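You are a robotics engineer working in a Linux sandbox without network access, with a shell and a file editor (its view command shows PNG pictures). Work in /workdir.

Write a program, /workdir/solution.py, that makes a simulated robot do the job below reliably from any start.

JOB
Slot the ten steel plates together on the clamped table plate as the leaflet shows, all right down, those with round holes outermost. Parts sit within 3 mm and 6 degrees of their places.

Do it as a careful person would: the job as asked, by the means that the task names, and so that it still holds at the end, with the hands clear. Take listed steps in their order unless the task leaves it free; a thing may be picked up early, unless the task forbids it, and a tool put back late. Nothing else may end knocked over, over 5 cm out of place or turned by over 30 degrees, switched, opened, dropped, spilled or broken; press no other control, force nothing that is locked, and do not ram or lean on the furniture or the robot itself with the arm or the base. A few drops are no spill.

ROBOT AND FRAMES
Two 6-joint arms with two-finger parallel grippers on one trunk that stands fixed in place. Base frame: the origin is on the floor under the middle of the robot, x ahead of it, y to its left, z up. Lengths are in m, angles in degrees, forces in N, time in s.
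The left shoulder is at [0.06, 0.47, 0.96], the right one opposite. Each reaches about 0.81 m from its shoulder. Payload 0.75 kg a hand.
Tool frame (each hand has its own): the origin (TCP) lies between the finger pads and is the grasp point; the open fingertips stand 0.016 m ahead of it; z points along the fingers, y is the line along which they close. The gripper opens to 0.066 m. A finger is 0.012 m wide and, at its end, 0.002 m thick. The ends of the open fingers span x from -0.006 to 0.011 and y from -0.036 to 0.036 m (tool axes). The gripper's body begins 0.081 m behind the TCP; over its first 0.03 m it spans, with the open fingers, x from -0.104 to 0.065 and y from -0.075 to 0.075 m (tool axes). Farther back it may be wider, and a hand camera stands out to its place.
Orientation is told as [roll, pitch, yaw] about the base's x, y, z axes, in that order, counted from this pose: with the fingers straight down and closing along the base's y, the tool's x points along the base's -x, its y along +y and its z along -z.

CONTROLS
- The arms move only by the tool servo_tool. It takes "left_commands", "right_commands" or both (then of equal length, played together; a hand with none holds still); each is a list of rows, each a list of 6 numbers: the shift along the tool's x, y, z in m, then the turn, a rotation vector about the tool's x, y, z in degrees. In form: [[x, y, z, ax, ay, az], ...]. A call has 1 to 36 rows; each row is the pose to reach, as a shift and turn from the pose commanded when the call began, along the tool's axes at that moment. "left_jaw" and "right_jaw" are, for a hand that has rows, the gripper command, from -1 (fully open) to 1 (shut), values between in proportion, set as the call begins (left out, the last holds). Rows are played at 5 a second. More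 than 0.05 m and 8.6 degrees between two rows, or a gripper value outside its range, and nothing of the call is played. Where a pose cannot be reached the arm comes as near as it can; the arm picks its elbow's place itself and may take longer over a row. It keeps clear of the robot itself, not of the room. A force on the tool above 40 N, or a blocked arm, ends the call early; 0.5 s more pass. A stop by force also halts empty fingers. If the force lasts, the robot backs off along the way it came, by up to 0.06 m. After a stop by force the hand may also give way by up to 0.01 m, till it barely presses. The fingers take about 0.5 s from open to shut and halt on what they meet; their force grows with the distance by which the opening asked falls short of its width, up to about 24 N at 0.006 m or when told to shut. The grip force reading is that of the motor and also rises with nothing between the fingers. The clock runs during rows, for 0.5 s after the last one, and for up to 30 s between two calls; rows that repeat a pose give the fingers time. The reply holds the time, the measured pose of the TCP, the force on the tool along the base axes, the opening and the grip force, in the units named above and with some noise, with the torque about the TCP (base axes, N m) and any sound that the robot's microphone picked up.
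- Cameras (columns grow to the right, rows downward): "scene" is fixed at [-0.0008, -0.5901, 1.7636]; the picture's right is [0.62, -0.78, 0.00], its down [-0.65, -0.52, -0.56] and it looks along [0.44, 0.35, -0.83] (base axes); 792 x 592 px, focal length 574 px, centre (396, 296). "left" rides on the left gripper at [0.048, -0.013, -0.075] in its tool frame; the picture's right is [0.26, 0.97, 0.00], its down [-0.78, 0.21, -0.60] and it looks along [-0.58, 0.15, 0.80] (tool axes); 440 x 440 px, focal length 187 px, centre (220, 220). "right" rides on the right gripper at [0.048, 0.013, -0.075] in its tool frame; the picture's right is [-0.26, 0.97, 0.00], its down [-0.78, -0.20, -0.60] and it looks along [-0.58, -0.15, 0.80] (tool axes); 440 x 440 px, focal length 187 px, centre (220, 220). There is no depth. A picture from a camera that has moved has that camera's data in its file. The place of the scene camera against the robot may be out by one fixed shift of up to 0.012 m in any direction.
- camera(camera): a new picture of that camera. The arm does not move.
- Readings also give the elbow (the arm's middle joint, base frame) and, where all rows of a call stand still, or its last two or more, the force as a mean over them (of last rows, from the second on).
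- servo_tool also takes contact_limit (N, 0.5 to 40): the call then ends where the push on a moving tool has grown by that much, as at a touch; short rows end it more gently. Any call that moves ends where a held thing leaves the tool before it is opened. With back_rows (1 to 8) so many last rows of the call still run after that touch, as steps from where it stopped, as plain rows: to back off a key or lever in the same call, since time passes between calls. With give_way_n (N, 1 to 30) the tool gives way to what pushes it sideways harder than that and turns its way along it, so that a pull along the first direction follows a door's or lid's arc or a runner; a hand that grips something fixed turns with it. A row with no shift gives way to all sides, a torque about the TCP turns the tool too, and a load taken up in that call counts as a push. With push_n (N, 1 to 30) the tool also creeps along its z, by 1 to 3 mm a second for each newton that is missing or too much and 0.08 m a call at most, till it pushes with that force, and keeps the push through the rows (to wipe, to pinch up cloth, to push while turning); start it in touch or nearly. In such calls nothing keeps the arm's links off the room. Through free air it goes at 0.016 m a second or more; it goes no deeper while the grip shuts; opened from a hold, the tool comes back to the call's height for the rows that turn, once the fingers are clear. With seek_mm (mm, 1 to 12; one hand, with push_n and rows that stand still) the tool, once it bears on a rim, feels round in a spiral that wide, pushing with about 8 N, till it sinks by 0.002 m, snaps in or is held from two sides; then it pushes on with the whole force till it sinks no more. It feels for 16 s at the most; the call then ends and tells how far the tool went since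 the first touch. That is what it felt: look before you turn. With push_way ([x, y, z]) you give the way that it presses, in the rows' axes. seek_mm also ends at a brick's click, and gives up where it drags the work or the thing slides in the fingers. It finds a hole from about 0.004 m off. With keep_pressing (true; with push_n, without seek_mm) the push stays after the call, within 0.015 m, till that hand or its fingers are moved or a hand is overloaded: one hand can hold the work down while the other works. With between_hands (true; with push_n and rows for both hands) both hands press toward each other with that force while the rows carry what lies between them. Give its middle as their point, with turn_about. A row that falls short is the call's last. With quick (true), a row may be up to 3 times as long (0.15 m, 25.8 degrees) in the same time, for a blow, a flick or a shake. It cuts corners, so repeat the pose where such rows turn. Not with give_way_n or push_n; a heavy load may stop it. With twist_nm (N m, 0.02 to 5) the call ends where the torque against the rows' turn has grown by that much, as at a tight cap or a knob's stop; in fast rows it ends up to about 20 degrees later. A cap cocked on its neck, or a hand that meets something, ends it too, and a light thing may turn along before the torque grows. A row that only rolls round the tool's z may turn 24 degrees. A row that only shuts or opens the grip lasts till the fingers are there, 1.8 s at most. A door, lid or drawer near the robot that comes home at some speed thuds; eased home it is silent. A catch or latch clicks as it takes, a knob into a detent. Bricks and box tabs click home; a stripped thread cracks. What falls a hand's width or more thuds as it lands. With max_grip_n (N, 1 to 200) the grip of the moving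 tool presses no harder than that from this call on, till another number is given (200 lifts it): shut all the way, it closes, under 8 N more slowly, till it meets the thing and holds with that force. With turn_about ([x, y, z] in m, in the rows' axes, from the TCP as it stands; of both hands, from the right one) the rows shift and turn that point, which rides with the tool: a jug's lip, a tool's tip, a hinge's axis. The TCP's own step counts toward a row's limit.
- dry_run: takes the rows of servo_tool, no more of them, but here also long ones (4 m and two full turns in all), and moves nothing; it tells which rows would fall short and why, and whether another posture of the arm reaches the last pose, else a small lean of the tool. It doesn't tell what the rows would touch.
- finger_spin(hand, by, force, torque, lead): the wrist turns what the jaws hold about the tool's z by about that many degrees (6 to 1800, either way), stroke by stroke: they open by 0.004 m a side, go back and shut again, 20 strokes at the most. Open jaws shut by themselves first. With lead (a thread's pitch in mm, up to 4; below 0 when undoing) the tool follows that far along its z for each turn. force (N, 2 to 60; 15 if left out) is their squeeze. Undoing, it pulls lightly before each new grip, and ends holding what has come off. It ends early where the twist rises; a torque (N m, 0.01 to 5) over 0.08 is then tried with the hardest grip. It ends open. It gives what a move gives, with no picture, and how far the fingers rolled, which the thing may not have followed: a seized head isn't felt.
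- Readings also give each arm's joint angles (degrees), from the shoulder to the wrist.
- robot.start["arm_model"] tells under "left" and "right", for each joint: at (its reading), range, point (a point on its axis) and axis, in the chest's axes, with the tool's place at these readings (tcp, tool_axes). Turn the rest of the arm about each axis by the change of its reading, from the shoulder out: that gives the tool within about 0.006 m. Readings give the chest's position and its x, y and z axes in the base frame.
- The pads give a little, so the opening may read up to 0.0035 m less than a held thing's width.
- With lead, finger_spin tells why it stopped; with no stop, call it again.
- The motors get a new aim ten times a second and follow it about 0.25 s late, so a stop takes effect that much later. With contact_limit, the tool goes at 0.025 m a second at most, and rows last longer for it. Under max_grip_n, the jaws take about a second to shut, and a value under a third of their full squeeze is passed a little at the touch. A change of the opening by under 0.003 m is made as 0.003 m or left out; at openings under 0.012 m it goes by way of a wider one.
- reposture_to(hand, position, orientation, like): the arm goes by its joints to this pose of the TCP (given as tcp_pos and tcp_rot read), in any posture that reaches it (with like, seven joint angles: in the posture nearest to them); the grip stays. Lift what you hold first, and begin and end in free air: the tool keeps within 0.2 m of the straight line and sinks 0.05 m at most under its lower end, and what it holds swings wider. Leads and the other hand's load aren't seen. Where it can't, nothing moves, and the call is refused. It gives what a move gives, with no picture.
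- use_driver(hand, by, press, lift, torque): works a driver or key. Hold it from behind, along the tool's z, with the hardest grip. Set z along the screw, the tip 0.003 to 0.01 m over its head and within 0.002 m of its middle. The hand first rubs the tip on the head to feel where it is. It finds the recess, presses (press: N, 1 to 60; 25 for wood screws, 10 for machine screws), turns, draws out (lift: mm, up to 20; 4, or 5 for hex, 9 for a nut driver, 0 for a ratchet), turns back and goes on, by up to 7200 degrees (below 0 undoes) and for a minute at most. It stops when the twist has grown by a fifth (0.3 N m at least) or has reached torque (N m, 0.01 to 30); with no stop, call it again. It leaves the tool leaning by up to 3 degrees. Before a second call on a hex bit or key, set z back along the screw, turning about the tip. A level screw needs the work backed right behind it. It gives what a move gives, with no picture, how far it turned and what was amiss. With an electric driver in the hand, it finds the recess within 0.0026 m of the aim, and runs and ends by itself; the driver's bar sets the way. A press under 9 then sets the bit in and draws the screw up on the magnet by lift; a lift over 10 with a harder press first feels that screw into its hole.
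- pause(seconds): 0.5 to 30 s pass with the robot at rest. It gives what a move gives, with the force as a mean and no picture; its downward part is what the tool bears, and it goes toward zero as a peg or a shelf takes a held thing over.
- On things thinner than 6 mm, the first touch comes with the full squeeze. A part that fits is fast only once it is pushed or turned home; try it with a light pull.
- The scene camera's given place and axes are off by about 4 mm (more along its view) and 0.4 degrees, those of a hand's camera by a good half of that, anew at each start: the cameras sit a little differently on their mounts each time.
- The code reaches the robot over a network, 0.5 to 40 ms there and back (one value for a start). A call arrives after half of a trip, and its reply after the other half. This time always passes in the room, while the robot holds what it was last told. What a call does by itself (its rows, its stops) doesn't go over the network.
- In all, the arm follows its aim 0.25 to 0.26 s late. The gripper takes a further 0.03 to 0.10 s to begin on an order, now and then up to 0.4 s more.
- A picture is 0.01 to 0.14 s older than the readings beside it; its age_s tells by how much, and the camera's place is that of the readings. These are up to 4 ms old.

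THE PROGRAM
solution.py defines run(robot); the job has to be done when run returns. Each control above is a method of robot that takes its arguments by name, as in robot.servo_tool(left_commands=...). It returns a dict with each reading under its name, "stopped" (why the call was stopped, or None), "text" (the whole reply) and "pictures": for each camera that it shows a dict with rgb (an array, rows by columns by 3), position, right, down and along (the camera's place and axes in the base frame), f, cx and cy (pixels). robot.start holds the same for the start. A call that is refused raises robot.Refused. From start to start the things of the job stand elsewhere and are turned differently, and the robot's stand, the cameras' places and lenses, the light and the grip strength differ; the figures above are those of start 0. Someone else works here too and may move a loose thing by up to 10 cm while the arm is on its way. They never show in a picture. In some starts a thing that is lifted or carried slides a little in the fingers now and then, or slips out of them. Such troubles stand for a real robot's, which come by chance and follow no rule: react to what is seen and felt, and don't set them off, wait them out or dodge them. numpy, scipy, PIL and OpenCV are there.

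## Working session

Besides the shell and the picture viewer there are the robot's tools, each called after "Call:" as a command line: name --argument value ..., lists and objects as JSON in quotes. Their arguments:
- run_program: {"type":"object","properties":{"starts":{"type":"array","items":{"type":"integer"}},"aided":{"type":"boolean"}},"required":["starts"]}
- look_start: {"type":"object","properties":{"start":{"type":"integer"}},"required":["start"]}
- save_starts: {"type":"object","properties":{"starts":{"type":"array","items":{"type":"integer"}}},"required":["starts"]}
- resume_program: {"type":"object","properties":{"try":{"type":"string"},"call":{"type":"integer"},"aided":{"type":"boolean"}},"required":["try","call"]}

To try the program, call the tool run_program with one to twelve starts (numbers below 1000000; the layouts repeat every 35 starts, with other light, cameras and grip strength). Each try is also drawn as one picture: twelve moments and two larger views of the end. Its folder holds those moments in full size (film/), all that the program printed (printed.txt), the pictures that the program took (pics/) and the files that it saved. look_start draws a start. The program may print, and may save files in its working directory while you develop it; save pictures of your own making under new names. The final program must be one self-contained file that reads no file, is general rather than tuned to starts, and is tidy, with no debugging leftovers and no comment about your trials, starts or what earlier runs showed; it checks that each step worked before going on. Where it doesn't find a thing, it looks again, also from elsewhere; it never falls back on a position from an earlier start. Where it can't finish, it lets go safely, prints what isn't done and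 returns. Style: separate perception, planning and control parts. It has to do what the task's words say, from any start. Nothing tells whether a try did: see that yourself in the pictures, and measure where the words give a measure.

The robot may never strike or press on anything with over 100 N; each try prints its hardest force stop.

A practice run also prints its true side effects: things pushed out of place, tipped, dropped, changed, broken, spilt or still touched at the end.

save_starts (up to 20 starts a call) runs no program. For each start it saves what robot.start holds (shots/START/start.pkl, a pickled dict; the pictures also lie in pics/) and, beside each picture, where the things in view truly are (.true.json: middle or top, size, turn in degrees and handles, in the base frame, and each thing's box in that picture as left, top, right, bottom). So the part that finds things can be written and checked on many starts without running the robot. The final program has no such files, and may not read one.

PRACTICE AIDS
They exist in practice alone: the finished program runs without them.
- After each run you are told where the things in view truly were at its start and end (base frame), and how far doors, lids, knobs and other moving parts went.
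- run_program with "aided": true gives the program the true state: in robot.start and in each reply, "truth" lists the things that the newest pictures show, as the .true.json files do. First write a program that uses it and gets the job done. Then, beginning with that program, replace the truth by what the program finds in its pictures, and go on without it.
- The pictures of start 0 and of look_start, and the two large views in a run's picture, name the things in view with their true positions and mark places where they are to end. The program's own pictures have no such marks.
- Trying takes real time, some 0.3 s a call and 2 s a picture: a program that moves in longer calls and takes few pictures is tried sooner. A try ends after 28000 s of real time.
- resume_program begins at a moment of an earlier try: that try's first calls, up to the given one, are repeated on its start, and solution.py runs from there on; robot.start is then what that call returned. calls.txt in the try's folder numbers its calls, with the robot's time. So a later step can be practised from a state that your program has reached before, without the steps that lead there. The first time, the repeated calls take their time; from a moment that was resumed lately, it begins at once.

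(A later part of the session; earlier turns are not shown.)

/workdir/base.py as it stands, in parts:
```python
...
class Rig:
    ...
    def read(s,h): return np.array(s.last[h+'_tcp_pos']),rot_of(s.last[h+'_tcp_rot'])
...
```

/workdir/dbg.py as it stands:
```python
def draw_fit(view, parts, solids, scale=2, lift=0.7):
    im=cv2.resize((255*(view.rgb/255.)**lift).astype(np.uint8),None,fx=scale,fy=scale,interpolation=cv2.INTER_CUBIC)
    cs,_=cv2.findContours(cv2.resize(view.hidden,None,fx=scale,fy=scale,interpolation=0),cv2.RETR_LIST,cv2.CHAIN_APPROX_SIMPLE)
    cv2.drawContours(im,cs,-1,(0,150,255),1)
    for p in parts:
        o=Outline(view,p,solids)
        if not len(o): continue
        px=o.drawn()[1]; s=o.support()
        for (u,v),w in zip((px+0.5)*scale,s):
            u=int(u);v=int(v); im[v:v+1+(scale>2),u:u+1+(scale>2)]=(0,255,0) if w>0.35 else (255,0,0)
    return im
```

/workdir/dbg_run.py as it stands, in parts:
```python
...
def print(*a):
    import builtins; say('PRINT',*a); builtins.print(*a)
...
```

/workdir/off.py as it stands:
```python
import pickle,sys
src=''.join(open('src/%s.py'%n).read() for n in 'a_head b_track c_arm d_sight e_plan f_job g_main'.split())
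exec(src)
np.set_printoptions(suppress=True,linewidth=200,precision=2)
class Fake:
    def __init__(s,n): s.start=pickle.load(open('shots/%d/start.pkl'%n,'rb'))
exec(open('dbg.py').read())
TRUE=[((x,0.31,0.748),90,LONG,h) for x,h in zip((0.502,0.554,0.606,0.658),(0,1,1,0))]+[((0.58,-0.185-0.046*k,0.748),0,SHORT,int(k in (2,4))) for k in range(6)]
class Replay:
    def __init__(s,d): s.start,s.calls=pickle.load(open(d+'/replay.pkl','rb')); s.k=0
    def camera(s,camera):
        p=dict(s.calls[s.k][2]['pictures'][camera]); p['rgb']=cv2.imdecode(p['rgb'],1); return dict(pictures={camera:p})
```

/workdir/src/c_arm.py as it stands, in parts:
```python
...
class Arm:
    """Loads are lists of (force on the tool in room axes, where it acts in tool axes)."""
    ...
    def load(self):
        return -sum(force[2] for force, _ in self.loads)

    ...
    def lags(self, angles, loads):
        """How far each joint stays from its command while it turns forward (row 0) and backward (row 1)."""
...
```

View /workdir/v/a.png

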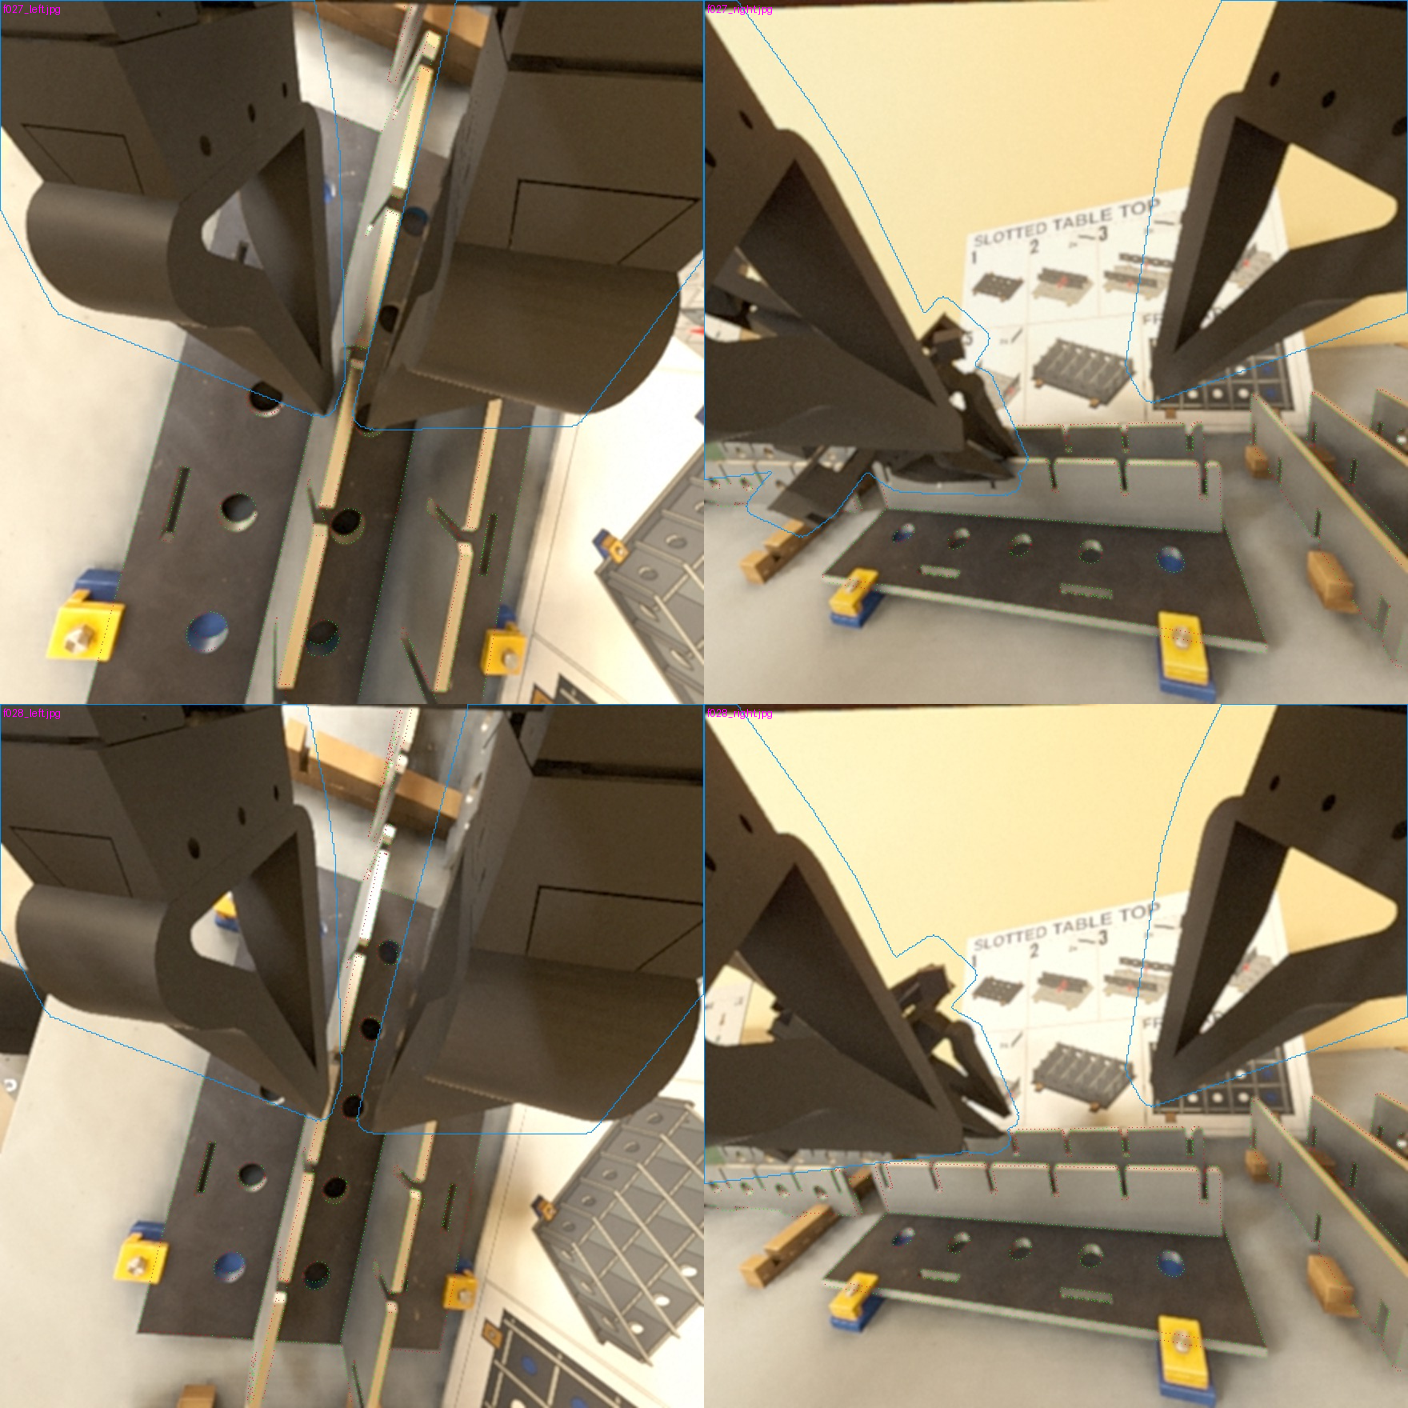

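```bash
cd /workdir && sed -n 134,160p runs/022_start25/log.txt | cut -c1-200; sed -n 317,343p runs/022_start25/log.txt | cut -c1-200; grep -n "^11[89] \|^12[0-3] \|^26[3-8] " runs/022_start25/calls.txt; grep -l "held thing left" runs/*/log.txt runs/*/printed.txt 2>/dev/null; python3 - <<'E'
import pickle,numpy as np
s,c=pickle.load(open('/workdir/runs/022_start25/replay.pkl','rb'))
for k in (119,120,121,264,265,266):
    n,kw,r=c[k]; h='left' if k<200 else 'right'
    print(k+1,n,len(kw.get(h+'_commands',[])),r['time_s'],r[h+'_tcp_pos'],r[h+'_width'],r.get('stopped'),[x for x in r if 'sound' in x])
print(list(c[121][2]))
E
```

```text
=== plate [0.61 0.32 0.72] to [0.66 0.01 0.72] call 115
> reach_for c115
   go l [-3.  -1.5 -2.2  0.   0.2  0.1] q [ 0. 49. 62. 40. 72. 84.] F [-9.2, 0.6, 1.2] w 0.0197
#22 c117  l surprise [-1.   0.3 -0.2 -0.2 -0.5 -0.2] sup 0.68
      plate moved [-0.4  1.4  0.6  1.  -0.1  0. ] sup [0.66] off [304.6  50.2  -5.1   0.8  -0.1  -0. ] tabs [[52.3, -11.1], [52.2, -11.0]]
   go l [-0.3 -0.1 -1.2  0.2  0.1  0.1] q [ 0. 52. 60. 40. 72. 84.] F [-8.7, -0.2, 2.8] w 0.0197
#23 c119  l surprise [-0.2  0.2 -0.3 -0.3  0.1 -0.1] sup 0.68
      plate moved [ 0.  -0.6 -0.  -0.5  0.1  0. ] sup [0.54] off [304.6  49.6  -5.1   0.2  -0.   -0. ] tabs [[51.6, -11.1], [51.6, -11.1]]
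   go l [ 0.6  0.4  0.9 -0.   0.2 -0.3] q [ 0. 54. 60. 40. 70. 82.] F [2.0, 0.2, 2.3] w 0.0197
> close_on c120
> carry c121
   STOPPED call 122 time_s: 229.9
left_tcp_pos: [0.6179, 0.3461, 0.8492]
left_tcp_rot: [4.0, 37.5, 99.0]
left_wrist_force: [-5.7, -0.5, 0.1]
left_mean force: [0.64, 0.05, -4.89]
left_moment: [0.11, -0.16, 0.06]
left_width: 0.0
left_gripper_force: 25.6
left_joint angles: [0.2, 50.5, 0.0, 58.5, 39.6, 73.5, 85.2]
left_elbow: [0.329, 0.4688, 1.1046]
right_tcp_pos: [0.3994, -0.305, 1.0128]
right_tcp_rot: [0.0, 2.8, 28.4]

PRINT Looking again, since the left arm was stopped: stopped in row 7 (left hand): the held thing left the tool; the commanded pose is now the measured one
> let_go c122
> retreat c123
=== plate [ 0.58 -0.41  0.72] to [ 0.58 -0.06  0.72] call 257
> reach_for c259
   go r [ 0.7 -0.3  1.6  0.1 -0.1 -0.3] q [   9.   23.  109.  -14.   23. -157.] F [2.8, 0.0, 4.2] w 0.0201
#51 c262  r surprise [-0.6 -0.2 -0.5 -0.4 -0.1 -0.3] sup 0.66
      plate moved [ 0.1  0.1  0.6  0.  -0.   0. ] sup [0.72] off [  -0.4 -345.2   -3.5   -0.3   -0.1   -0.2]
   go r [ 1.   0.2  1.2  0.  -0.2 -0.1] q [   9.   25.  110.  -15.   20. -157.] F [2.4, 1.3, 4.1] w 0.0201
#52 c264  r surprise [-0.3 -0.2  0.3 -0.2 -0.1 -0.1] sup 0.67
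      plate moved [ 0.  -0.   0.6  0.   0.  -0. ] sup [0.73] off [  -0.4 -345.2   -2.9   -0.3   -0.1   -0.2]
   go r [-0.4 -0.6  1.1 -0.2 -0.2 -0.2] q [   9.   28.  110.  -17.   17. -155.] F [3.5, 0.7, 3.3] w 0.0201
> close_on c265
> carry c266
   STOPPED call 267 time_s: 489.4
left_tcp_pos: [0.4022, 0.297, 1.019]
left_tcp_rot: [-6.8, 1.8, -23.0]
left_wrist_force: [-3.2, 2.1, -2.4]
left_moment: [0.03, -0.21, 0.03]
left_width: 0.066
left_gripper_force: 0.0
left_joint angles: [23.3, 6.1, 0.0, 90.6, 6.8, 85.2, -0.3]
left_elbow: [0.1441, 0.4341, 1.252]
right_tcp_pos: [0.5367, -0.4119, 0.8321]
right_tcp_rot: [0.0, 26.7, 178.6]
right_wrist_force: [1.8, 0.9, 2.0]

PRINT Looking again, since the right arm was stopped: stopped in row 7 (right hand): the held thing left the tool; the commanded pose is now the measured one
> retreat c267
> let_go c267
118:118 223.2 s servo_tool
119:119 223.2 s camera
120:120 226.0 s servo_tool
121:121 227.7 s servo_tool
122:122 229.9 s servo_tool
123:123 231.6 s servo_tool
263:263 482.7 s servo_tool
264:264 482.7 s camera
265:265 485.4 s servo_tool
266:266 487.1 s servo_tool
267:267 489.4 s servo_tool
268:268 491.1 s servo_tool
runs/022_start25/log.txt
runs/022_start25/printed.txt
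120 servo_tool 6 226.0 [0.6142, 0.346, 0.8074] 0.0197 None []
121 servo_tool 5 227.7 [0.6144, 0.346, 0.8072] 0.0038 None []
122 servo_tool 7 229.9 [0.6179, 0.3461, 0.8492] 0.0 stopped in row 7 (left hand): the held thing left the tool; the commanded pose is now the measured one []
265 servo_tool 6 485.4 [0.5352, -0.4136, 0.7943] 0.0201 None []
266 servo_tool 5 487.1 [0.5352, -0.4123, 0.7937] 0.0037 None []
267 servo_tool 8 489.4 [0.5367, -0.4119, 0.8321] 0.0 stopped in row 7 (right hand): the held thing left the tool; the commanded pose is now the measured one []
['stopped', 'time_s', 'left_tcp_pos', 'left_tcp_rot', 'left_wrist_force', 'left_mean force', 'left_moment', 'left_width', 'left_gripper_force', 'left_joint angles', 'left_elbow', 'right_tcp_pos', 'right_tcp_rot', 'right_wrist_force', 'right_mean force', 'right_moment', 'right_width', 'right_gripper_force', 'right_joint angles', 'right_elbow', "left joints allow a turn about the tool's z of", 'chest position', 'chest axes', 'stopped in row 7 (left hand)']
```

```bash
cd /workdir && awk '/=== plate/{c++} c==3' runs/022_start11/log.txt | sed -n 10,62p | cut -c1-190; echo; awk '/=== plate/{c++} c==3' runs/022_start9/log.txt | sed -n 12,80p | cut -c1-190
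```

```text
> close_on c125
> carry c126
   go l [0.9 0.9 1.1 0.6 0.2 0. ] q [ 2. 48. 65. 35. 67. 80.] F [0.0, 0.1, -9.7] w 0.0038
   go l [ 0.8 -0.9 -1.6  0.1 -0.1 -0. ] q [ 2. 43. 63. 35. 73. 84.] F [0.1, -0.6, -9.8] w 0.0038
   go l [ 0.4 -1.3  2.2 -0.2 -0.3  0.2] q [ 26.  58.  37.  27.  56. 104.] F [-19.1, 9.6, -4.5] w 0.0038
#25 c132  l surprise [ 2.3 -1.5 -1.5 -0.   0.7 -0.1] sup 0.57 r surprise [-1.2  2.8  2.1 -0.8  0.4 -0.1] sup 0.70
      plate moved [ 1.4  5.4 -0.2  6.4 -0.5 -0.3] sup [0.71 0.5 ] off [ 68.4   2.7  83.9 -10.7  -0.3  -0.1] tabs [[3.6, 77.4], [3.4, 77.9]]
> set_down c132
   go l [ 0.5  0.2  1.7 -0.2 -0.1  0.2] q [26. 59. 47. 31. 43. 96.] F [3.4, -0.5, 0.3] w 0.0038
#26 c135  l surprise [-0.8 -2.  -0.1  0.  -0.4 -0.2] sup 0.58 r surprise [ 0.4  0.2  0.1  0.  -0.1 -0. ] sup 0.68
      plate moved [ 0.5 -5.3  0.4 -6.4 -0.   0.3] sup [0.65 0.75] off [ 68.5  -5.6  25.8 -21.    0.2   0.3] tabs [[-6.1, 19.7], [-5.7, 19.3]]
   go l [ 1.5 -1.3 -0.4 -0.2 -0.4  0.2] q [26. 59. 49. 32. 41. 94.] F [7.9, -4.1, -2.2] w 0.0038
> creep c136
     nudge [-0.  -0.9 -1.   0.  -0.3  0.1] F [-5.8, 1.1, -2.4]
     nudge [-0.3 -0.9 -1.2  0.1 -0.  -0. ] F [-2.7, 0.4, -4.5]
     nudge [-1.4 -0.6 -1.9  0.2  0.2 -0.1] F [-12.5, 6.0, -3.2]
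     nudge [ 0.5  0.2  1.6 -0.2  0.2 -0.1] F [-11.9, 5.5, -2.7]
   go l [ 0.8  1.9  0.4 -0.3  0.1  0.3] q [26. 59. 50. 33. 40. 93.] F [8.1, -2.1, 4.3] w 0.0038
> shift_grip c141
#27 c143  l surprise [ 0.6 -1.9  0.2  0.2  0.3 -0.3] sup 0.60 r surprise [-0.2  0.1  0.1 -0.  -0.  -0. ] sup 0.69
      plate moved [ 0.  -0.2 -1.1 -0.5 -0.4 -0. ] sup [0.63 0.63] off [ 69.9  -0.8   5.9 -21.3  -0.3   0.1] tabs [[-1.3, -0.6], [-1.1, -0.2]]
> let_go c143
   go l [-3.  -0.1 -4.2  0.4  0.4 -0.1] q [ 28.  59.  52.  26.  34. 106.] F [-6.9, 2.6, 0.8] w 0.013
     nudge [-1.2 -1.1 -0.3  0.   0.2 -0.1] F [-13.6, 5.1, 1.5]
#28 c148  l surprise [ 1.2 -0.2 -0.6  0.2  0.2  0.1] sup 0.58 r surprise [ 0.1  0.1 -0.2 -0.   0.  -0. ] sup 0.71
      plate moved [ 0.1  1.5 -0.7 -1.5  0.1 -1.1] sup [0.69 0.59] off [ 70.1  -0.8   5.3 -10.5   0.   -1. ] tabs [[1.0, -1.0], [-0.8, -0.9]]
   go l [-2.3 -2.3 -0.2  0.2  0.1 -0.3] q [ 23.  59.  50.  32.  44. 101.] F [-3.9, -0.3, -3.5] w 0.013
#29 c151  l surprise [-0.5 -0.2  0.  -0.1 -0.3  0. ] sup 0.55 r surprise [ 0.  0.  0. -0. -0. -0.] sup 0.71
      plate moved [ 3.7 -1.6 -0.5 -7.4 -0.  -0.1] sup [0.62 0.61] off [ 73.8  -2.7   6.  -16.4   0.1  -1.1] tabs [[-1.5, -0.4], [-3.4, -0.3]]
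   go l [-0.1 -2.2  2.8 -0.1 -0.2 -0.2] q [18. 59. 49. 34. 50. 98.] F [-4.7, 1.0, -3.4] w 0.013
#30 c154  l surprise [ 0.1 -0.7 -0.   0.1  0.  -0.1] sup 0.59 r surprise [-0. -0.  0.  0. -0.  0.] sup 0.73
      plate moved [ 1.8  0.3 -0.2  0.2 -0.1 -0.5] sup [0.54 0.6 ] off [75.5 -3.3  6.  -8.8 -0.  -1.6] tabs [[-0.9, -0.4], [-3.6, -0.1]]
   go l [-0.3 -1.6  4.3 -0.2 -0.3 -0.2] q [18. 59. 49. 35. 53. 87.] F [-3.7, 0.4, -2.8] w 0.013
     nudge [ 2.3 -1.   9.5 -0.3 -0.6 -0.2] F [8.4, -2.9, -3.4]
     nudge [ 2.7 -0.7  8.8 -0.2 -0.7 -0. ] F [15.6, -4.1, -2.7]
     nudge [ 1.2  0.   5.5 -0.1 -0.6 -0.1] F [15.9, -4.9, -2.7]
     nudge [ 1.2  0.   5.5 -0.1 -0.6 -0.1] F [6.1, -1.1, -3.0]
     nudge [ 1.3 -0.3  5.7 -0.3 -0.5 -0. ] F [15.0, -5.0, -2.8]
> close_on c160
#31 c163  l surprise [ 0.2  0.2  0.9  0.2  0.1 -0. ] sup 0.58 r surprise [ 0.  0. -0.  0.  0. -0.] sup 0.73
      plate moved [-0.1  0.1 -2.1 -0.  -0.1 -0.1] sup [0.52 0.64] off [ 75.7  -8.    6.  -14.4  -0.1  -1.7] tabs [[-6.0, -0.6], [-9.0, -0.0]]
> slide_home c163
   go l [15.3 33.5  0.7  1.3 -0.6  2.2] q [18. 59. 48. 32. 50. 93.] F [10.5, 12.3, 1.4] w 0.0046
   go l [26.9 54.7 -0.9  1.4 -0.1  4.3] q [20. 59. 50. 31. 44. 94.] F [-4.8, 22.2, 7.6] w 0.0066
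#32 c167  l surprise [ 0.7  1.5 -0.8 -0.2  0.3 -0. ] sup 0.54 r surprise [-0.2  0.3  0.2 -0.  -0.   0. ] sup 0.72
      plate moved [ 7.4 10.7 -0.2  2.3 -0.1 -1.5] sup [0.19 0.16] off [ 70.7 -24.6  -1.3 -16.2  -2.2   2.5] tabs [[-26.8, -9.2], [-21.9, -6.0]]
#33 c169  l surprise [ 0.1 -0.1 -0.2 -0.   0.1 -0. ] sup 0.53 r surprise [ 0.   0.1 -0.  -0.  -0.  -0. ] sup 0.72
      plate moved [16.7 10.8  3.7  3.8 -1.  -2. ] sup [0.15 0.29] off [ 79.6 -22.6   2.4 -14.7  -3.2   2.2] tabs [[-24.4, -6.4], [-20.0, -1.4]]
PRINT Looking again, since the plate is not seen in the left hand
> retreat c169
   go r [-0.5  0.1  0.8  0.   0.1  0.2] q [ 46.  51.  50. -29.  51.  57.] F [-1.4, -0.7, -5.5] w 0.0659
> let_go c171
> retreat c172

   go l [ 0.8  1.   0.7  0.4  0.  -0.2] q [ 3. 48. 65. 33. 67. 77.] F [3.8, -0.2, -7.8] w 0.004
   go l [-0.8  0.3 -2.1  0.1  0.2 -0.3] q [ 3. 43. 63. 32. 73. 81.] F [3.8, -1.0, -10.1] w 0.004
   go l [ 0.7 -0.3 -1.8  0.1  0.   0.4] q [ 27.  58.  36.  23.  56. 102.] F [-18.9, 10.7, -4.3] w 0.004
#24 c114  l surprise [ 1.2 -0.5 -1.6 -0.   0.5 -0.1] sup 0.60 r surprise [ 0.7  0.3 -0.8 -0.5  0.5  0. ] sup 0.60
      plate moved [ 2.6  4.1 -2.1  4.8 -2.7  0.1] sup [0.74 0.46] off [ 71.9   1.6  78.2 -12.7  -2.9   0.7] tabs [[1.3, 69.5], [3.1, 74.3]]
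> set_down c114
   go l [ 1.1 -0.5  0.3  0.1 -0.3  0. ] q [26. 62. 42. 31. 47. 92.] F [2.4, -0.6, -0.4] w 0.004
#25 c117  l surprise [ 0.3 -0.7 -0.  -0.1 -0.1 -0.1] sup 0.63 r surprise [ 0.9  0.5 -0.5  0.  -0.1  0. ] sup 0.60
      plate moved [ 0.7 -4.   1.1 -4.8 -0.4  0.2] sup [0.59 0.7 ] off [ 69.4  -5.7  24.8 -19.2  -0.4   0.2] tabs [[-6.0, 18.2], [-5.6, 18.7]]
   go l [ 0.2  1.5 -4.1  0.   0.1  0.2] q [26. 62. 45. 33. 45. 90.] F [9.7, -4.6, -4.6] w 0.004
> creep c118
     nudge [-0.2  1.6 -4.6  0.   0.   0.2] F [4.3, -2.6, -4.2]
     nudge [-0.8  1.6 -4.1  0.1  0.1  0.3] F [-10.7, 5.3, -5.3]
     nudge [ 0.   1.3 -0.4  0.1  0.4  0.2] F [-12.1, 6.5, -4.2]
     nudge [ 1.1 -0.9  2.2  0.1 -0.1  0. ] F [9.8, -3.5, -3.6]
     nudge [-0.2 -0.3  0.9  0.2  0.  -0.1] F [-13.1, 6.8, -2.9]
   go l [-0.8  0.8  0.1 -0.1 -0.2  0.1] q [26. 62. 46. 34. 44. 89.] F [-4.2, 1.6, 1.3] w 0.004
> shift_grip c124
#26 c126  l surprise [ 0.6 -1.   0.2 -0.1  0.1 -0.1] sup 0.63 r surprise [ 0.  0. -0. -0.  0. -0.] sup 0.58
      plate moved [ 0.3 -0.3 -1.  -0.4 -0.5 -0. ] sup [0.59 0.62] off [ 69.9   0.    6.  -19.6  -0.3   0.1] tabs [[-0.2, -0.5], [0.0, -0.1]]
> let_go c126
   go l [ 1.2 -0.2  1.3 -0.4 -0.2 -0. ] q [ 27.  62.  45.  25.  40. 104.] F [11.0, -5.0, -3.1] w 0.013
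#27 c130  l surprise [ 0.8  0.6 -0.7 -0.1 -0.   0.2] sup 0.57 r surprise [ 0.1  0.1 -0.  -0.   0.  -0. ] sup 0.59
      plate moved [-0.1  0.6  1.1  0.   0.1  0.3] sup [0.61 0.53] off [69.8 -0.3  7.3 -9.   0.1  0.5] tabs [[0.3, 1.1], [1.1, 0.9]]
   go l [-1.1 -0.8 -2.4  0.1 -0.1  0.1] q [ 23.  61.  45.  28.  48. 103.] F [12.0, -5.9, -4.3] w 0.013
#28 c133  l surprise [-0.7 -0.6 -0.3  0.   0.1  0.1] sup 0.53 r surprise [-0. -0.  0.  0. -0.  0.] sup 0.58
      plate moved [ 1.2 -0.2 -0.2 -3.9 -0.1 -0.7] sup [0.65 0.56] off [ 71.1  -0.5   6.1 -12.9  -0.2  -0.3] tabs [[0.3, -0.4], [-0.1, -0.0]]
   go l [-0.8 -1.6 -1.8  0.  -0.2 -0.1] q [19. 61. 45. 31. 54. 99.] F [15.6, -6.1, -4.2] w 0.013
#29 c136  l surprise [-0.1 -0.1  0.   0.1 -0.1 -0. ] sup 0.58 r surprise [ 0.  0. -0. -0. -0.  0.] sup 0.60
      plate moved [ 2.7 -0.2 -0.4 -4.3  0.2 -1.7] sup [0.68 0.55] off [ 73.8  -1.3   5.8 -13.3   0.1  -1.9] tabs [[1.0, -0.6], [-2.4, -0.4]]
   go l [ 0.9 -0.8  7.9 -0.3 -0.4 -0. ] q [18. 61. 43. 31. 57. 87.] F [-5.2, 0.6, -3.3] w 0.013
     nudge [ 3.  -0.6 11.3 -0.4 -0.9 -0.2] F [10.4, -4.1, -1.8]
     nudge [ 3.3  0.9  9.9 -0.  -0.9  0.1] F [9.3, -1.8, -1.6]
     nudge [ 3.   0.5  8.6 -0.  -0.8  0.2] F [9.4, -3.1, -1.4]
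     nudge [ 0.9  0.1  4.9  0.  -0.5  0.1] F [15.8, -4.8, -2.4]
     nudge [-0.  -0.5  5.7 -0.2 -0.2 -0. ] F [-5.3, 1.1, -3.4]
> close_on c142
#30 c145  l surprise [ 0.2  0.5  0.1  0.2  0.  -0. ] sup 0.61 r surprise [0. 0. 0. 0. 0. 0.] sup 0.60
      plate moved [-0.5  0.6 -0.7  1.  -0.2 -0.1] sup [0.58 0.56] off [ 73.9  -4.3   6.1 -11.7  -0.2  -2.2] tabs [[-1.7, -0.6], [-5.4, 0.2]]
> slide_home c145
   go l [-0.5  3.3 -1.5  0.2  0.5  0.1] q [22. 61. 43. 30. 54. 92.] F [3.3, -0.2, 2.5] w 0.0036
   go l [ 2.2  5.6 -1.7  0.2  0.2  0.4] q [25. 61. 44. 28. 48. 94.] F [13.0, -2.9, 2.9] w 0.0036
#31 c149  l surprise [-0.3 -0.1  0.2  0.1 -0.   0. ] sup 0.64 r surprise [-0.1  0.1  0.  -0.  -0.  -0. ] sup 0.58
      plate moved [ 0.3 -2.4  0.9 -2.   0.1  0.5] sup [0.62 0.6 ] off [ 11.4  -4.8   5.7 -18.   -0.2   0.8] tabs [[-5.5, -0.6], [-4.0, -0.6]]
> drag_in c149
> creep c149
     nudge [ 4.  10.9  0.5  0.1  0.9  0.7] F [-0.9, 5.0, 4.2]
     nudge [ 2.4  4.6  0.2  0.1 -0.1  0.4] F [12.6, -3.2, 5.5]
     nudge [1.4 2.6 0.2 0.1 0.1 0.2] F [14.0, -3.2, 4.0]
     nudge [-1.5 -1.1 -0.3  0.3  0.1 -0.2] F [4.6, 1.3, -0.3]
     nudge [-1.3 -1.   0.3  0.2  0.1 -0.4] F [5.8, 0.4, 3.1]
     nudge [-1.1 -0.7  0.5  0.   0.2 -0.3] F [-2.7, 4.5, 3.7]
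     nudge [-0.5 -0.8 -1.2 -0.  -0.1 -0. ] F [6.8, -0.4, 1.8]
     nudge [-0.4 -0.8  0.1 -0.   0.  -0. ] F [0.6, 0.9, 2.0]
> creep c157
     nudge [ 1.4 -0.7 -0.2  0.  -0.7 -0.1] F [2.2, 0.4, -0.4]
   go l [-0.1 -0.4  0.3 -0.1 -0.1 -0.1] q [26. 61. 45. 29. 46. 93.] F [2.6, -3.4, -0.6] w 0.0036
#32 c161  l surprise [ 0.4 -0.3 -0.2 -0.   0.1 -0. ] sup 0.63 r surprise [ 0.2 -0.  -0.2 -0.  -0.   0. ] sup 0.57
      plate moved [ 0.5 -0.1 -0.7  0.1 -0.4  0.1] sup [0.58 0.6 ] off [ -0.4   0.7   2.6 -19.   -0.2   0.1] tabs [[0.5, -3.9], [0.7, -3.5]]
> let_go c161
> stand_up c162
   go l [-0.1  0.9 -1.2  0.2  0.2 -0. ] q [26. 61. 47. 29. 39. 89.] F [7.1, -2.5, 0.2] w 0.0137
#33 c165  l surprise [ 0.4  0.4 -1.2 -0.4  0.1  0. ] sup 0.64 r surprise [-0.   0.1  0.1  0.   0.   0. ] sup 0.59
      plate moved [-0.4  0.2 -0.1  0.3  0.1  0.1] sup [0.71 0.5 ] off [-0.4  0.2 -0.1  0.3  0.1  0.1] tabs [[2.1, -6.0], [2.3, -6.2]]
> withdraw c165
   go l [-0.5  0.2 -0.5  0.2  0.2 -0.3] q [26. 58. 46. 26. 44. 92.] F [6.1, -3.0, -5.0] w 0.0166
> straighten c166
#34 c168  l surprise [ 0.6 -0.1 -0.6  0.   0.1  0. ] sup 0.65 r surprise [-0.  0.  0. -0. -0.  0.] sup 0.57
   LEANS [-0. -0. -0.]
```

```bash
cd /workdir && cat > an10.py <<'E'
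import glob,sys
exec(open('off.py').read())
rows=[]
for d in sorted(glob.glob(sys.argv[1])):
    try: D=pickle.load(open(d+'/data.pkl','rb')); st,_=pickle.load(open(d+'/replay.pkl','rb'))
    except Exception: continue
    class R: start=st
    A={h:Arm(R,h) for h in('left','right')}
    for e in D:
        if not e['braced']: continue
        a=A[e['hand']]; a.lag_bias=e['bias']; f,b=a.lags(e['q'],e['loads'])
        lag=e['q']-e['cmd']; load=-sum(x[0][2] for x in e['loads'])
        rows.append((d[-7:],e['hand'][0],load,e['way'][2],*np.degrees([e['q0'][1],(e['q']-e['q0'])[1],(e['goal']-e['q0'])[2],(e['q']-e['goal'])[2],f[1],b[1],lag[1],e['bias'][0,1],e['bias'][1,1]]),(lag[1]-f[1])/(b[1]-f[1])))
rows.sort(key=lambda r:(r[2]>0.5,r[3],r[4]))
print('run hand load elbway sh0 dsh delb_goal elb_err fwd bwd lag biasf biasb state')
for r in rows: print(r[0],r[1],' '.join('%6.2f'%x for x in r[2:]))
E
python3 an10.py 'runs/022_*'
```

```text
run hand load elbway sh0 dsh delb_goal elb_err fwd bwd lag biasf biasb state
start25 l   0.00  -1.00  52.06  -0.05  -1.19  -0.23   0.57   2.92   2.40   0.11  -0.04   0.78
_start4 l  -1.00  -1.00  56.30  -0.03  -0.10  -0.02   0.37   3.00   2.45   0.04   0.26   0.79
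start11 l   0.00  -1.00  58.89  -0.01  -1.15   0.28   0.40   3.11   2.56  -0.08   0.07   0.80
start11 l   0.00  -1.00  59.03  -0.15  -0.44  -0.16   0.40   3.11   2.43  -0.08   0.07   0.75
start11 l   0.00  -1.00  59.19  -0.16  -1.25   0.28   0.41   3.14   2.44  -0.08   0.07   0.74
start10 l  -1.00  -1.00  60.72   0.03  -0.08   0.08   0.27   2.69   2.23  -0.05   0.00   0.81
start10 l  -1.00  -1.00  60.77  -0.05  -0.51   0.00   0.27   2.68   2.15  -0.05   0.00   0.78
start10 l  -0.00  -1.00  60.91  -0.08  -0.55   0.12   0.44   3.08   2.48  -0.05   0.00   0.77
start25 l   0.00  -1.00  61.05   0.02  -0.12   0.16   0.57   3.10   2.61   0.08  -0.02   0.81
start10 l   0.00  -1.00  61.13  -0.18  -1.55   0.18   0.43   3.07   2.36  -0.05   0.00   0.73
start10 l   0.00  -1.00  61.15  -0.02  -0.47  -0.09   0.43   3.07   2.52  -0.05   0.00   0.79
start10 l   0.00  -1.00  61.19   0.03  -0.36  -0.07   0.44   3.12   2.62  -0.05   0.00   0.81
start10 l   0.00  -1.00  61.22  -0.07  -1.02   0.18   0.44   3.09   2.50  -0.05   0.00   0.78
_start9 l   0.00  -1.00  61.40  -0.13  -2.13   0.07   0.43   2.93   2.30  -0.05  -0.14   0.75
_start9 l   0.00  -1.00  61.50  -0.10  -0.78   0.57   0.43   2.92   2.33  -0.05  -0.14   0.76
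start25 l   0.00  -1.00  61.54   0.13  -0.47  -0.39   0.57   3.09   2.71   0.08  -0.02   0.85
_start9 l   0.00  -1.00  61.65  -0.15  -1.24   0.74   0.44   2.95   2.30  -0.05  -0.14   0.74
start25 l   0.00  -1.00  61.67   0.10  -0.30   0.18   0.56   3.05   2.66   0.08  -0.02   0.84
_start9 l   0.00  -1.00  61.69  -0.04  -0.36  -0.00   0.44   2.99   2.44  -0.05  -0.14   0.78
start25 l   0.00  -1.00  61.78   0.15  -2.18  -0.95   0.57   3.07   2.71   0.08  -0.02   0.86
start25 l   0.00  -1.00  64.46   0.02  -0.57  -0.31   0.52   3.18   2.66   0.01   0.00   0.81
_start4 l   0.00  -1.00  65.57   0.04  -0.60  -0.81   0.52   3.35   2.81   0.03   0.25   0.81
_start4 l   0.00  -1.00  65.60   0.15  -1.99  -0.23   0.52   3.35   2.94   0.03   0.25   0.85
_start4 l  -0.00  -1.00  65.74   0.18  -0.69  -0.96   0.53   3.37   2.98   0.03   0.25   0.86
start11 l   0.00  -1.00  65.79  -0.16  -0.48  -1.15   0.35   3.19   2.46  -0.16   0.00   0.74
start11 l   0.00  -1.00  65.81  -0.33  -0.14  -0.89   0.35   3.19   2.29  -0.16   0.00   0.68
_start4 l   0.00  -1.00  65.82  -0.25  -0.43   0.52   0.53   3.38   2.56   0.03   0.25   0.71
_start4 l   0.00  -1.00  66.48   0.15  -0.17  -0.79   0.54   3.19   2.81   0.03   0.00   0.86
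start10 l  -1.00  -1.00  66.82  -0.02  -0.05  -0.05   0.49   2.89   2.39   0.13   0.00   0.79
start10 l  -1.00  -1.00  66.84   0.11  -0.39   0.14   0.39   2.70   2.35   0.04  -0.17   0.85
start10 l  -1.00  -1.00  66.87  -0.04  -0.43   0.45   0.39   2.70   2.20   0.04  -0.17   0.78
start10 l   0.00  -1.00  67.20  -0.39  -2.86   0.12   0.53   2.95   2.08   0.04  -0.17   0.64
start10 l   0.00  -1.00  67.33   0.03  -0.45  -0.31   0.54   2.97   2.52   0.04  -0.17   0.81
start11 l  -1.00   0.00  52.27  -0.06   0.00   0.21   0.43   2.56   0.91   0.11  -0.12   0.22
start11 l  -0.00   0.00  58.88  -0.25  -0.02   0.06   0.41   3.12   1.90  -0.08   0.07   0.55
_start9 l  -1.00   0.00  61.18  -0.02   0.02   0.09   0.29   2.67   1.11  -0.05  -0.14   0.34
_start9 l   0.00   0.00  65.10  -0.03  -0.00  -0.09   0.49   3.18   1.13  -0.02   0.00   0.24
start10 l  -0.00   0.00  66.89   0.14  -0.00  -0.31   0.54   2.97   1.29   0.04  -0.17   0.31
start25 l   0.00   1.00  43.91   0.01   1.22  -0.11   0.27   2.76   0.90  -0.15   0.01   0.25
start25 l  -0.00   1.00  43.92  -0.01   1.56   0.17   0.27   2.75   0.88  -0.15   0.01   0.25
start25 l  -1.00   1.00  43.94   0.00   0.25   0.10   0.14   2.49   0.73  -0.15   0.01   0.25
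_start9 l  -0.00   1.00  44.29   0.10   2.04  -0.09   0.29   2.67   0.98  -0.14  -0.08   0.29
_start9 l   0.00   1.00  44.34   0.07   1.30  -0.29   0.29   2.67   0.95  -0.14  -0.08   0.28
_start9 l  -1.00   1.00  44.36  -0.02   0.18   0.06   0.15   2.41   0.70  -0.14  -0.08   0.24
start25 l  -0.00   1.00  52.05   0.02   1.08   0.63   0.57   2.89   1.17   0.11  -0.04   0.26
start25 l  -1.00   1.00  52.08  -0.05   0.46  -0.01   0.42   2.62   0.92   0.11  -0.04   0.23
start11 l  -0.00   1.00  52.12   0.08   1.54  -0.05   0.57   2.83   1.22   0.11  -0.12   0.29
start11 l   0.00   1.00  52.20   0.07   0.20   0.50   0.57   2.83   1.21   0.11  -0.12   0.28
_start9 l  -0.00   1.00  52.74   0.03   1.12   0.15   0.32   2.87   0.99  -0.14  -0.10   0.26
_start9 l  -1.00   1.00  52.78  -0.02   0.41   0.13   0.18   2.59   0.76  -0.14  -0.10   0.24
_start9 l   0.00   1.00  52.79  -0.04   1.00  -0.12   0.32   2.87   0.92  -0.14  -0.10   0.23
start10 l  -0.00   1.00  54.47   0.02   1.67   0.24   0.27   3.06   0.99  -0.20   0.07   0.26
start10 l   0.00   1.00  54.51  -0.00   1.11  -0.16   0.27   3.07   0.97  -0.20   0.07   0.25
start10 l  -1.00   1.00  54.53  -0.05   0.39  -0.07   0.13   2.79   0.75  -0.20   0.07   0.23
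_start4 l   0.00   1.00  56.31   0.03   0.80  -0.31   0.52   3.29   1.24   0.04   0.26   0.26
_start4 l  -0.00   1.00  56.33  -0.02   1.63  -0.20   0.51   3.28   1.18   0.04   0.26   0.24
start11 l  -0.00   1.00  58.62  -0.12   1.40  -0.00   0.41   3.14   0.98  -0.08   0.07   0.21
start11 l  -0.00   1.00  59.17   0.02   1.71   0.10   0.41   3.15   1.12  -0.08   0.07   0.26
start11 l   0.00   1.00  59.25  -0.02   0.41   0.65   0.41   3.16   1.09  -0.08   0.07   0.25
start10 l  -1.00   1.00  60.73   0.02   2.87  -0.22   0.28   2.77   0.93  -0.05   0.00   0.26
start10 l  -1.00   1.00  60.76   0.03   5.20  -0.27   0.27   2.73   0.92  -0.05   0.00   0.26
start10 l  -1.00   1.00  60.78  -0.01   4.40  -0.32   0.27   2.68   0.86  -0.05   0.00   0.25
start10 l  -0.00   1.00  60.84   0.05   0.84   0.19   0.44   3.10   1.16  -0.05   0.00   0.27
start10 l  -1.00   1.00  60.89  -0.16   2.95   0.10   0.28   2.79   0.75  -0.05   0.00   0.19
start25 l  -1.00   1.00  61.09  -0.02   0.14  -0.16   0.41   2.78   0.99   0.08  -0.02   0.24
_start9 l   0.00   1.00  61.12   0.12   1.45  -0.10   0.44   2.98   1.20  -0.05  -0.14   0.30
start10 l  -0.00   1.00  61.18   0.05   1.15   0.16   0.44   3.10   1.16  -0.05   0.00   0.27
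_start9 l  -0.00   1.00  61.26   0.05   0.65   0.14   0.44   2.97   1.12  -0.05  -0.14   0.27
_start9 l  -0.00   1.00  61.28  -0.02   0.28   0.24   0.44   2.94   1.04  -0.05  -0.14   0.24
start25 l  -0.00   1.00  61.60   0.07   0.93  -0.28   0.57   3.09   1.27   0.08  -0.02   0.28
start25 l   0.00   1.00  61.65  -0.11   0.13   0.19   0.58   3.11   1.10   0.08  -0.02   0.21
start25 l  -0.00   1.00  61.70  -0.04   0.85   0.08   0.57   3.08   1.16   0.08  -0.02   0.24
_start9 l  -0.00   1.00  61.84  -0.19   1.67   0.45   0.44   2.97   0.88  -0.05  -0.14   0.17
start25 l  -0.00   1.00  61.92  -0.22   0.52   0.32   0.57   3.06   0.97   0.08  -0.02   0.16
start25 l  -1.00   1.00  64.62  -0.07   0.19   0.07   0.37   2.87   0.92   0.01   0.00   0.22
_start9 l  -0.00   1.00  65.11  -0.18   1.14   0.64   0.49   3.16   0.98  -0.02   0.00   0.18
start25 l  -0.00   1.00  65.19  -0.02   1.74   0.77   0.52   3.16   1.16   0.01   0.00   0.25
_start9 l  -1.00   1.00  65.23  -0.16   0.11   0.11   0.34   2.88   0.81  -0.02   0.00   0.19
_start4 l   0.00   1.00  65.79   0.04   1.11  -0.50   0.54   3.41   1.29   0.03   0.25   0.26
_start4 l   0.00   1.00  65.81   0.10   0.25  -0.43   0.54   3.42   1.35   0.03   0.25   0.28
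start11 l  -1.00   1.00  65.82  -0.11   0.29   0.17   0.20   2.88   0.76  -0.16   0.00   0.21
_start4 l  -1.00   1.00  65.88   0.08   0.65  -0.16   0.38   3.10   1.14   0.03   0.25   0.28
_start4 l   0.00   1.00  65.91   0.01   0.75  -0.07   0.54   3.43   1.27   0.03   0.25   0.26
start11 l  -0.00   1.00  65.92   0.10   1.41   0.58   0.35   3.17   1.16  -0.16   0.00   0.29
_start4 l  -0.00   1.00  65.92   0.00   1.32  -0.13   0.53   3.39   1.25   0.03   0.25   0.25
_start4 l   0.00   1.00  65.94   0.06   1.51  -0.58   0.54   3.41   1.31   0.03   0.25   0.27
_start4 l   0.00   1.00  65.99  -0.10   0.78  -0.55   0.54   3.42   1.16   0.03   0.25   0.22
_start4 l  -0.00   1.00  66.00  -0.20   1.61   0.23   0.53   3.40   1.05   0.03   0.25   0.18
_start4 l  -1.00   1.00  66.29  -0.04   0.89  -0.32   0.38   2.89   0.97   0.03   0.00   0.23
_start4 l  -0.00   1.00  66.41  -0.15   0.87   0.19   0.53   3.17   1.05   0.03   0.00   0.19
_start4 l  -1.00   1.00  66.51   0.03   0.22  -0.18   0.38   2.88   1.04   0.03   0.00   0.26
start10 l  -0.00   1.00  66.71   0.08   0.63   0.07   0.64   3.18   1.35   0.13   0.00   0.28
start10 l   0.00   1.00  66.77   0.03   0.95   0.52   0.64   3.19   1.31   0.13   0.00   0.26
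start10 l  -0.00   1.00  67.03   0.11   0.48  -0.25   0.54   3.00   1.27   0.04  -0.17   0.30
start10 l  -1.00   1.00  67.05  -0.18   0.06   0.63   0.39   2.70   0.79   0.04  -0.17   0.17
start10 l   0.00   1.00  67.37  -0.15   0.11   0.89   0.53   2.93   0.98   0.04  -0.17   0.19
start10 l  -0.00   1.00  67.37   0.11   0.68  -0.10   0.54   2.99   1.27   0.04  -0.17   0.30
start10 l   0.00   1.00  67.47  -0.14   0.15   0.15   0.54   3.00   1.03   0.04  -0.17   0.20
_start9 r   2.27  -1.00  45.44   0.02  -3.55   0.22   0.57   3.35   2.82  -0.16  -0.02   0.81
_start9 r   2.27  -1.00  45.46   0.04  -0.19   0.05   0.57   3.35   2.83  -0.16  -0.02   0.81
_start9 r   2.27  -1.00  45.48   0.05  -0.18  -0.65   0.57   3.37   2.85  -0.16  -0.02   0.82
_start9 r   2.27  -1.00  45.50  -0.02  -4.32   0.22   0.57   3.36   2.79  -0.16  -0.02   0.79
start25 r   2.27  -1.00  46.63   0.06  -3.55  -0.19   0.78   3.43   2.96   0.04   0.04   0.82
start25 r   2.27  -1.00  46.64   0.10  -6.05   0.56   0.63   3.43   2.97  -0.10   0.05   0.84
start25 r   2.27  -1.00  46.73   0.11  -3.23   0.07   0.63   3.45   3.00  -0.10   0.05   0.84
start25 r   2.27  -1.00  46.76   0.04  -3.88   0.04   0.79   3.40   2.92   0.06   0.01   0.82
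start25 r   2.47  -1.00  53.34  -0.24  -1.74   0.89   0.97   3.82   3.01   0.18   0.27   0.72
start25 l   2.47  -1.00  57.33  -0.27  -5.47   0.11   0.66   3.89   2.97  -0.18   0.15   0.72
_start9 l   2.47  -1.00  57.43   0.03  -4.53   0.64   0.61   3.60   3.03  -0.23  -0.15   0.81
start25 l   2.47  -1.00  57.50  -0.17  -6.75   0.02   0.65   3.87   3.06  -0.18   0.15   0.75
_start9 l   2.47  -1.00  57.56  -0.13  -6.31  -0.46   0.61   3.59   2.86  -0.23  -0.15   0.76
start25 l   2.47  -1.00  57.77  -0.21  -5.75   0.03   0.79   3.88   3.04  -0.04   0.14   0.73
start25 l   2.47  -1.00  58.02  -0.25  -6.70   0.61   0.79   3.86   3.00  -0.04   0.14   0.72
_start9 l   2.47  -1.00  58.27  -0.20  -4.84  -0.37   0.77   3.70   2.91  -0.07  -0.07   0.73
_start9 l   2.47  -1.00  58.28  -0.01  -6.28  -0.57   0.77   3.69   3.09  -0.07  -0.07   0.79
start10 l   3.71  -1.00  60.35  -0.25  -0.56  -0.18   0.86   3.80   2.96  -0.05   0.00   0.71
start10 l   3.71  -1.00  60.61  -0.27  -8.67   0.41   0.98   4.12   3.22  -0.05   0.00   0.71
start10 l   3.71  -1.00  60.75  -0.14  -8.39   0.53   0.97   4.07   3.31  -0.05   0.00   0.76
_start9 l   4.04  -1.00  64.05  -0.91  -6.30   0.59   0.98   4.01   2.50  -0.02   0.00   0.50
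_start9 l   4.04  -1.00  64.30   0.21  -1.42   1.52   1.10   4.33   3.90  -0.02   0.00   0.87
start11 l   4.04  -1.00  64.86  -0.01  -4.05   0.05   0.84   4.03   3.37  -0.16   0.00   0.80
start11 l   4.04  -1.00  64.86   0.10  -2.52  -1.41   0.96   4.35   3.76  -0.16   0.00   0.83
_start9 l   4.04  -1.00  64.88  -0.83  -6.23   0.61   0.98   4.01   2.57  -0.02   0.00   0.52
start25 l   4.04  -1.00  65.11   0.16  -6.66   0.53   0.83   4.01   3.54  -0.16   0.00   0.85
start25 l   4.04  -1.00  65.21  -0.09  -6.05  -0.11   0.83   4.01   3.28  -0.16   0.00   0.77
start25 l   4.04  -1.00  65.28  -1.09  -0.50  -2.67   0.88   4.13   2.37  -0.16   0.00   0.46
_start4 l   4.04  -1.00  65.58   0.45  -6.21  -0.50   1.02   4.00   3.85   0.03   0.00   0.95
start10 l   4.04  -1.00  65.68  -0.74  -6.79  -1.41   1.13   4.02   2.69   0.13   0.00   0.54
start11 l   4.04  -1.00  65.83  -0.97  -6.22  -1.21   0.85   4.03   2.41  -0.16   0.00   0.49
_start4 l   4.04  -1.00  66.02   0.88  -7.88  -0.77   1.03   4.02   4.30   0.03   0.00   1.09
start10 l   4.04  -1.00  66.27  -0.59  -6.17   0.62   1.12   4.01   2.84   0.13   0.00   0.60
start10 l   3.71  -1.00  66.42  -0.81  -5.47  -1.62   1.12   4.08   2.69   0.04  -0.17   0.53
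start10 l   4.04  -1.00  66.79   0.03  -0.08   0.03   1.24   4.33   3.74   0.13   0.00   0.81
_start4 l   4.04  -1.00  66.90   0.50  -1.17  -0.30   1.07   4.15   4.03   0.03   0.00   0.96
start10 l   3.71  -1.00  66.95  -0.53  -6.12  -0.59   1.12   4.09   2.96   0.04  -0.17   0.62
start25 l   3.71   1.00  43.88  -0.01   2.86  -0.49   0.77   3.72   1.50  -0.15   0.01   0.24
_start9 l   3.71   1.00  44.20   0.13   3.86  -0.54   0.79   3.65   1.63  -0.14  -0.08   0.29
start25 l   4.04   1.00  52.07   0.02   2.27  -0.36   1.14   4.00   1.87   0.11  -0.04   0.26
start11 l   4.04   1.00  52.07   0.04   2.82   0.02   1.14   3.93   1.88   0.11  -0.12   0.26
_start9 l   4.04   1.00  52.64   0.08   2.46   0.04   0.90   3.97   1.75  -0.14  -0.10   0.28
start10 l   4.04   1.00  54.45   0.05   1.72  -0.54   0.85   4.17   1.73  -0.20   0.07   0.27
_start4 l   4.04   1.00  56.34  -0.07   1.76  -0.28   1.09   4.38   1.84   0.04   0.26   0.23
start11 l   3.71   1.00  59.07   0.16   2.48  -0.04   0.96   4.20   1.93  -0.08   0.07   0.30
start10 l   3.71   1.00  60.09  -0.02   1.30  -0.13   0.78   3.58   1.45  -0.05   0.00   0.24
start10 l   3.71   1.00  61.11   0.05   1.54  -0.29   0.99   4.15   1.83  -0.05   0.00   0.27
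start25 l   3.71   1.00  61.54  -0.02   2.40   0.36   1.12   4.13   1.86   0.08  -0.02   0.25
_start9 l   3.71   1.00  61.76   0.18   2.43   0.42   0.99   4.01   1.93  -0.05  -0.14   0.31
_start9 l   4.04   1.00  63.14   1.15   1.22   0.81   1.01   4.11   2.94  -0.02   0.00   0.62
start25 l   4.04   1.00  64.18  -0.35   5.72   0.49   0.95   4.32   1.45  -0.16   0.00   0.15
_start9 l   4.04   1.00  64.50   0.70   6.43  -0.24   1.09   4.32   2.60  -0.02   0.00   0.47
start11 l   4.04   1.00  64.85   0.01   0.07   3.76   0.87   4.10   1.71  -0.16   0.00   0.26
start10 l   4.04   1.00  64.94   0.85   2.85  -0.59   1.16   4.12   2.75   0.13   0.00   0.54
start11 l   4.04   1.00  64.96   0.90   9.26  -0.00   0.95   4.32   2.70  -0.16   0.00   0.52
start25 l   4.04   1.00  65.17  -0.09   1.95  -1.41   1.12   4.32   1.82   0.01   0.00   0.22
_start9 l   4.04   1.00  65.20  -0.03   0.35   0.54   1.09   4.32   1.87  -0.02   0.00   0.24
start10 l   3.71   1.00  65.61   0.16   2.31   3.15   0.98   3.72   1.84   0.04  -0.17   0.31
start10 l   4.04   1.00  65.79   0.57   0.43   0.20   1.24   4.33   2.58   0.13   0.00   0.43
start11 l   4.04   1.00  65.86  -0.02   0.17   0.02   0.95   4.32   1.78  -0.16   0.00   0.24
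_start4 l   3.71   1.00  66.02  -0.02   2.71  -0.76   1.09   4.46   1.91   0.03   0.25   0.24
start10 l   4.04   1.00  66.35   0.44   7.03   1.04   1.24   4.32   2.45   0.13   0.00   0.39
_start4 l   4.04   1.00  66.72  -0.42   3.67   0.86   1.14   4.33   1.52   0.03   0.00   0.12
start10 l   3.71   1.00  67.20   0.16   2.60   0.34   1.09   4.02   1.99   0.04  -0.17   0.31
_start4 l   4.04   1.00  67.40   0.37   1.49   1.02   1.15   4.37   2.33   0.03   0.00   0.37
_start4 l   4.04   1.00  67.77  -1.05   7.31   0.14   1.15   4.36   0.90   0.03   0.00  -0.08
```

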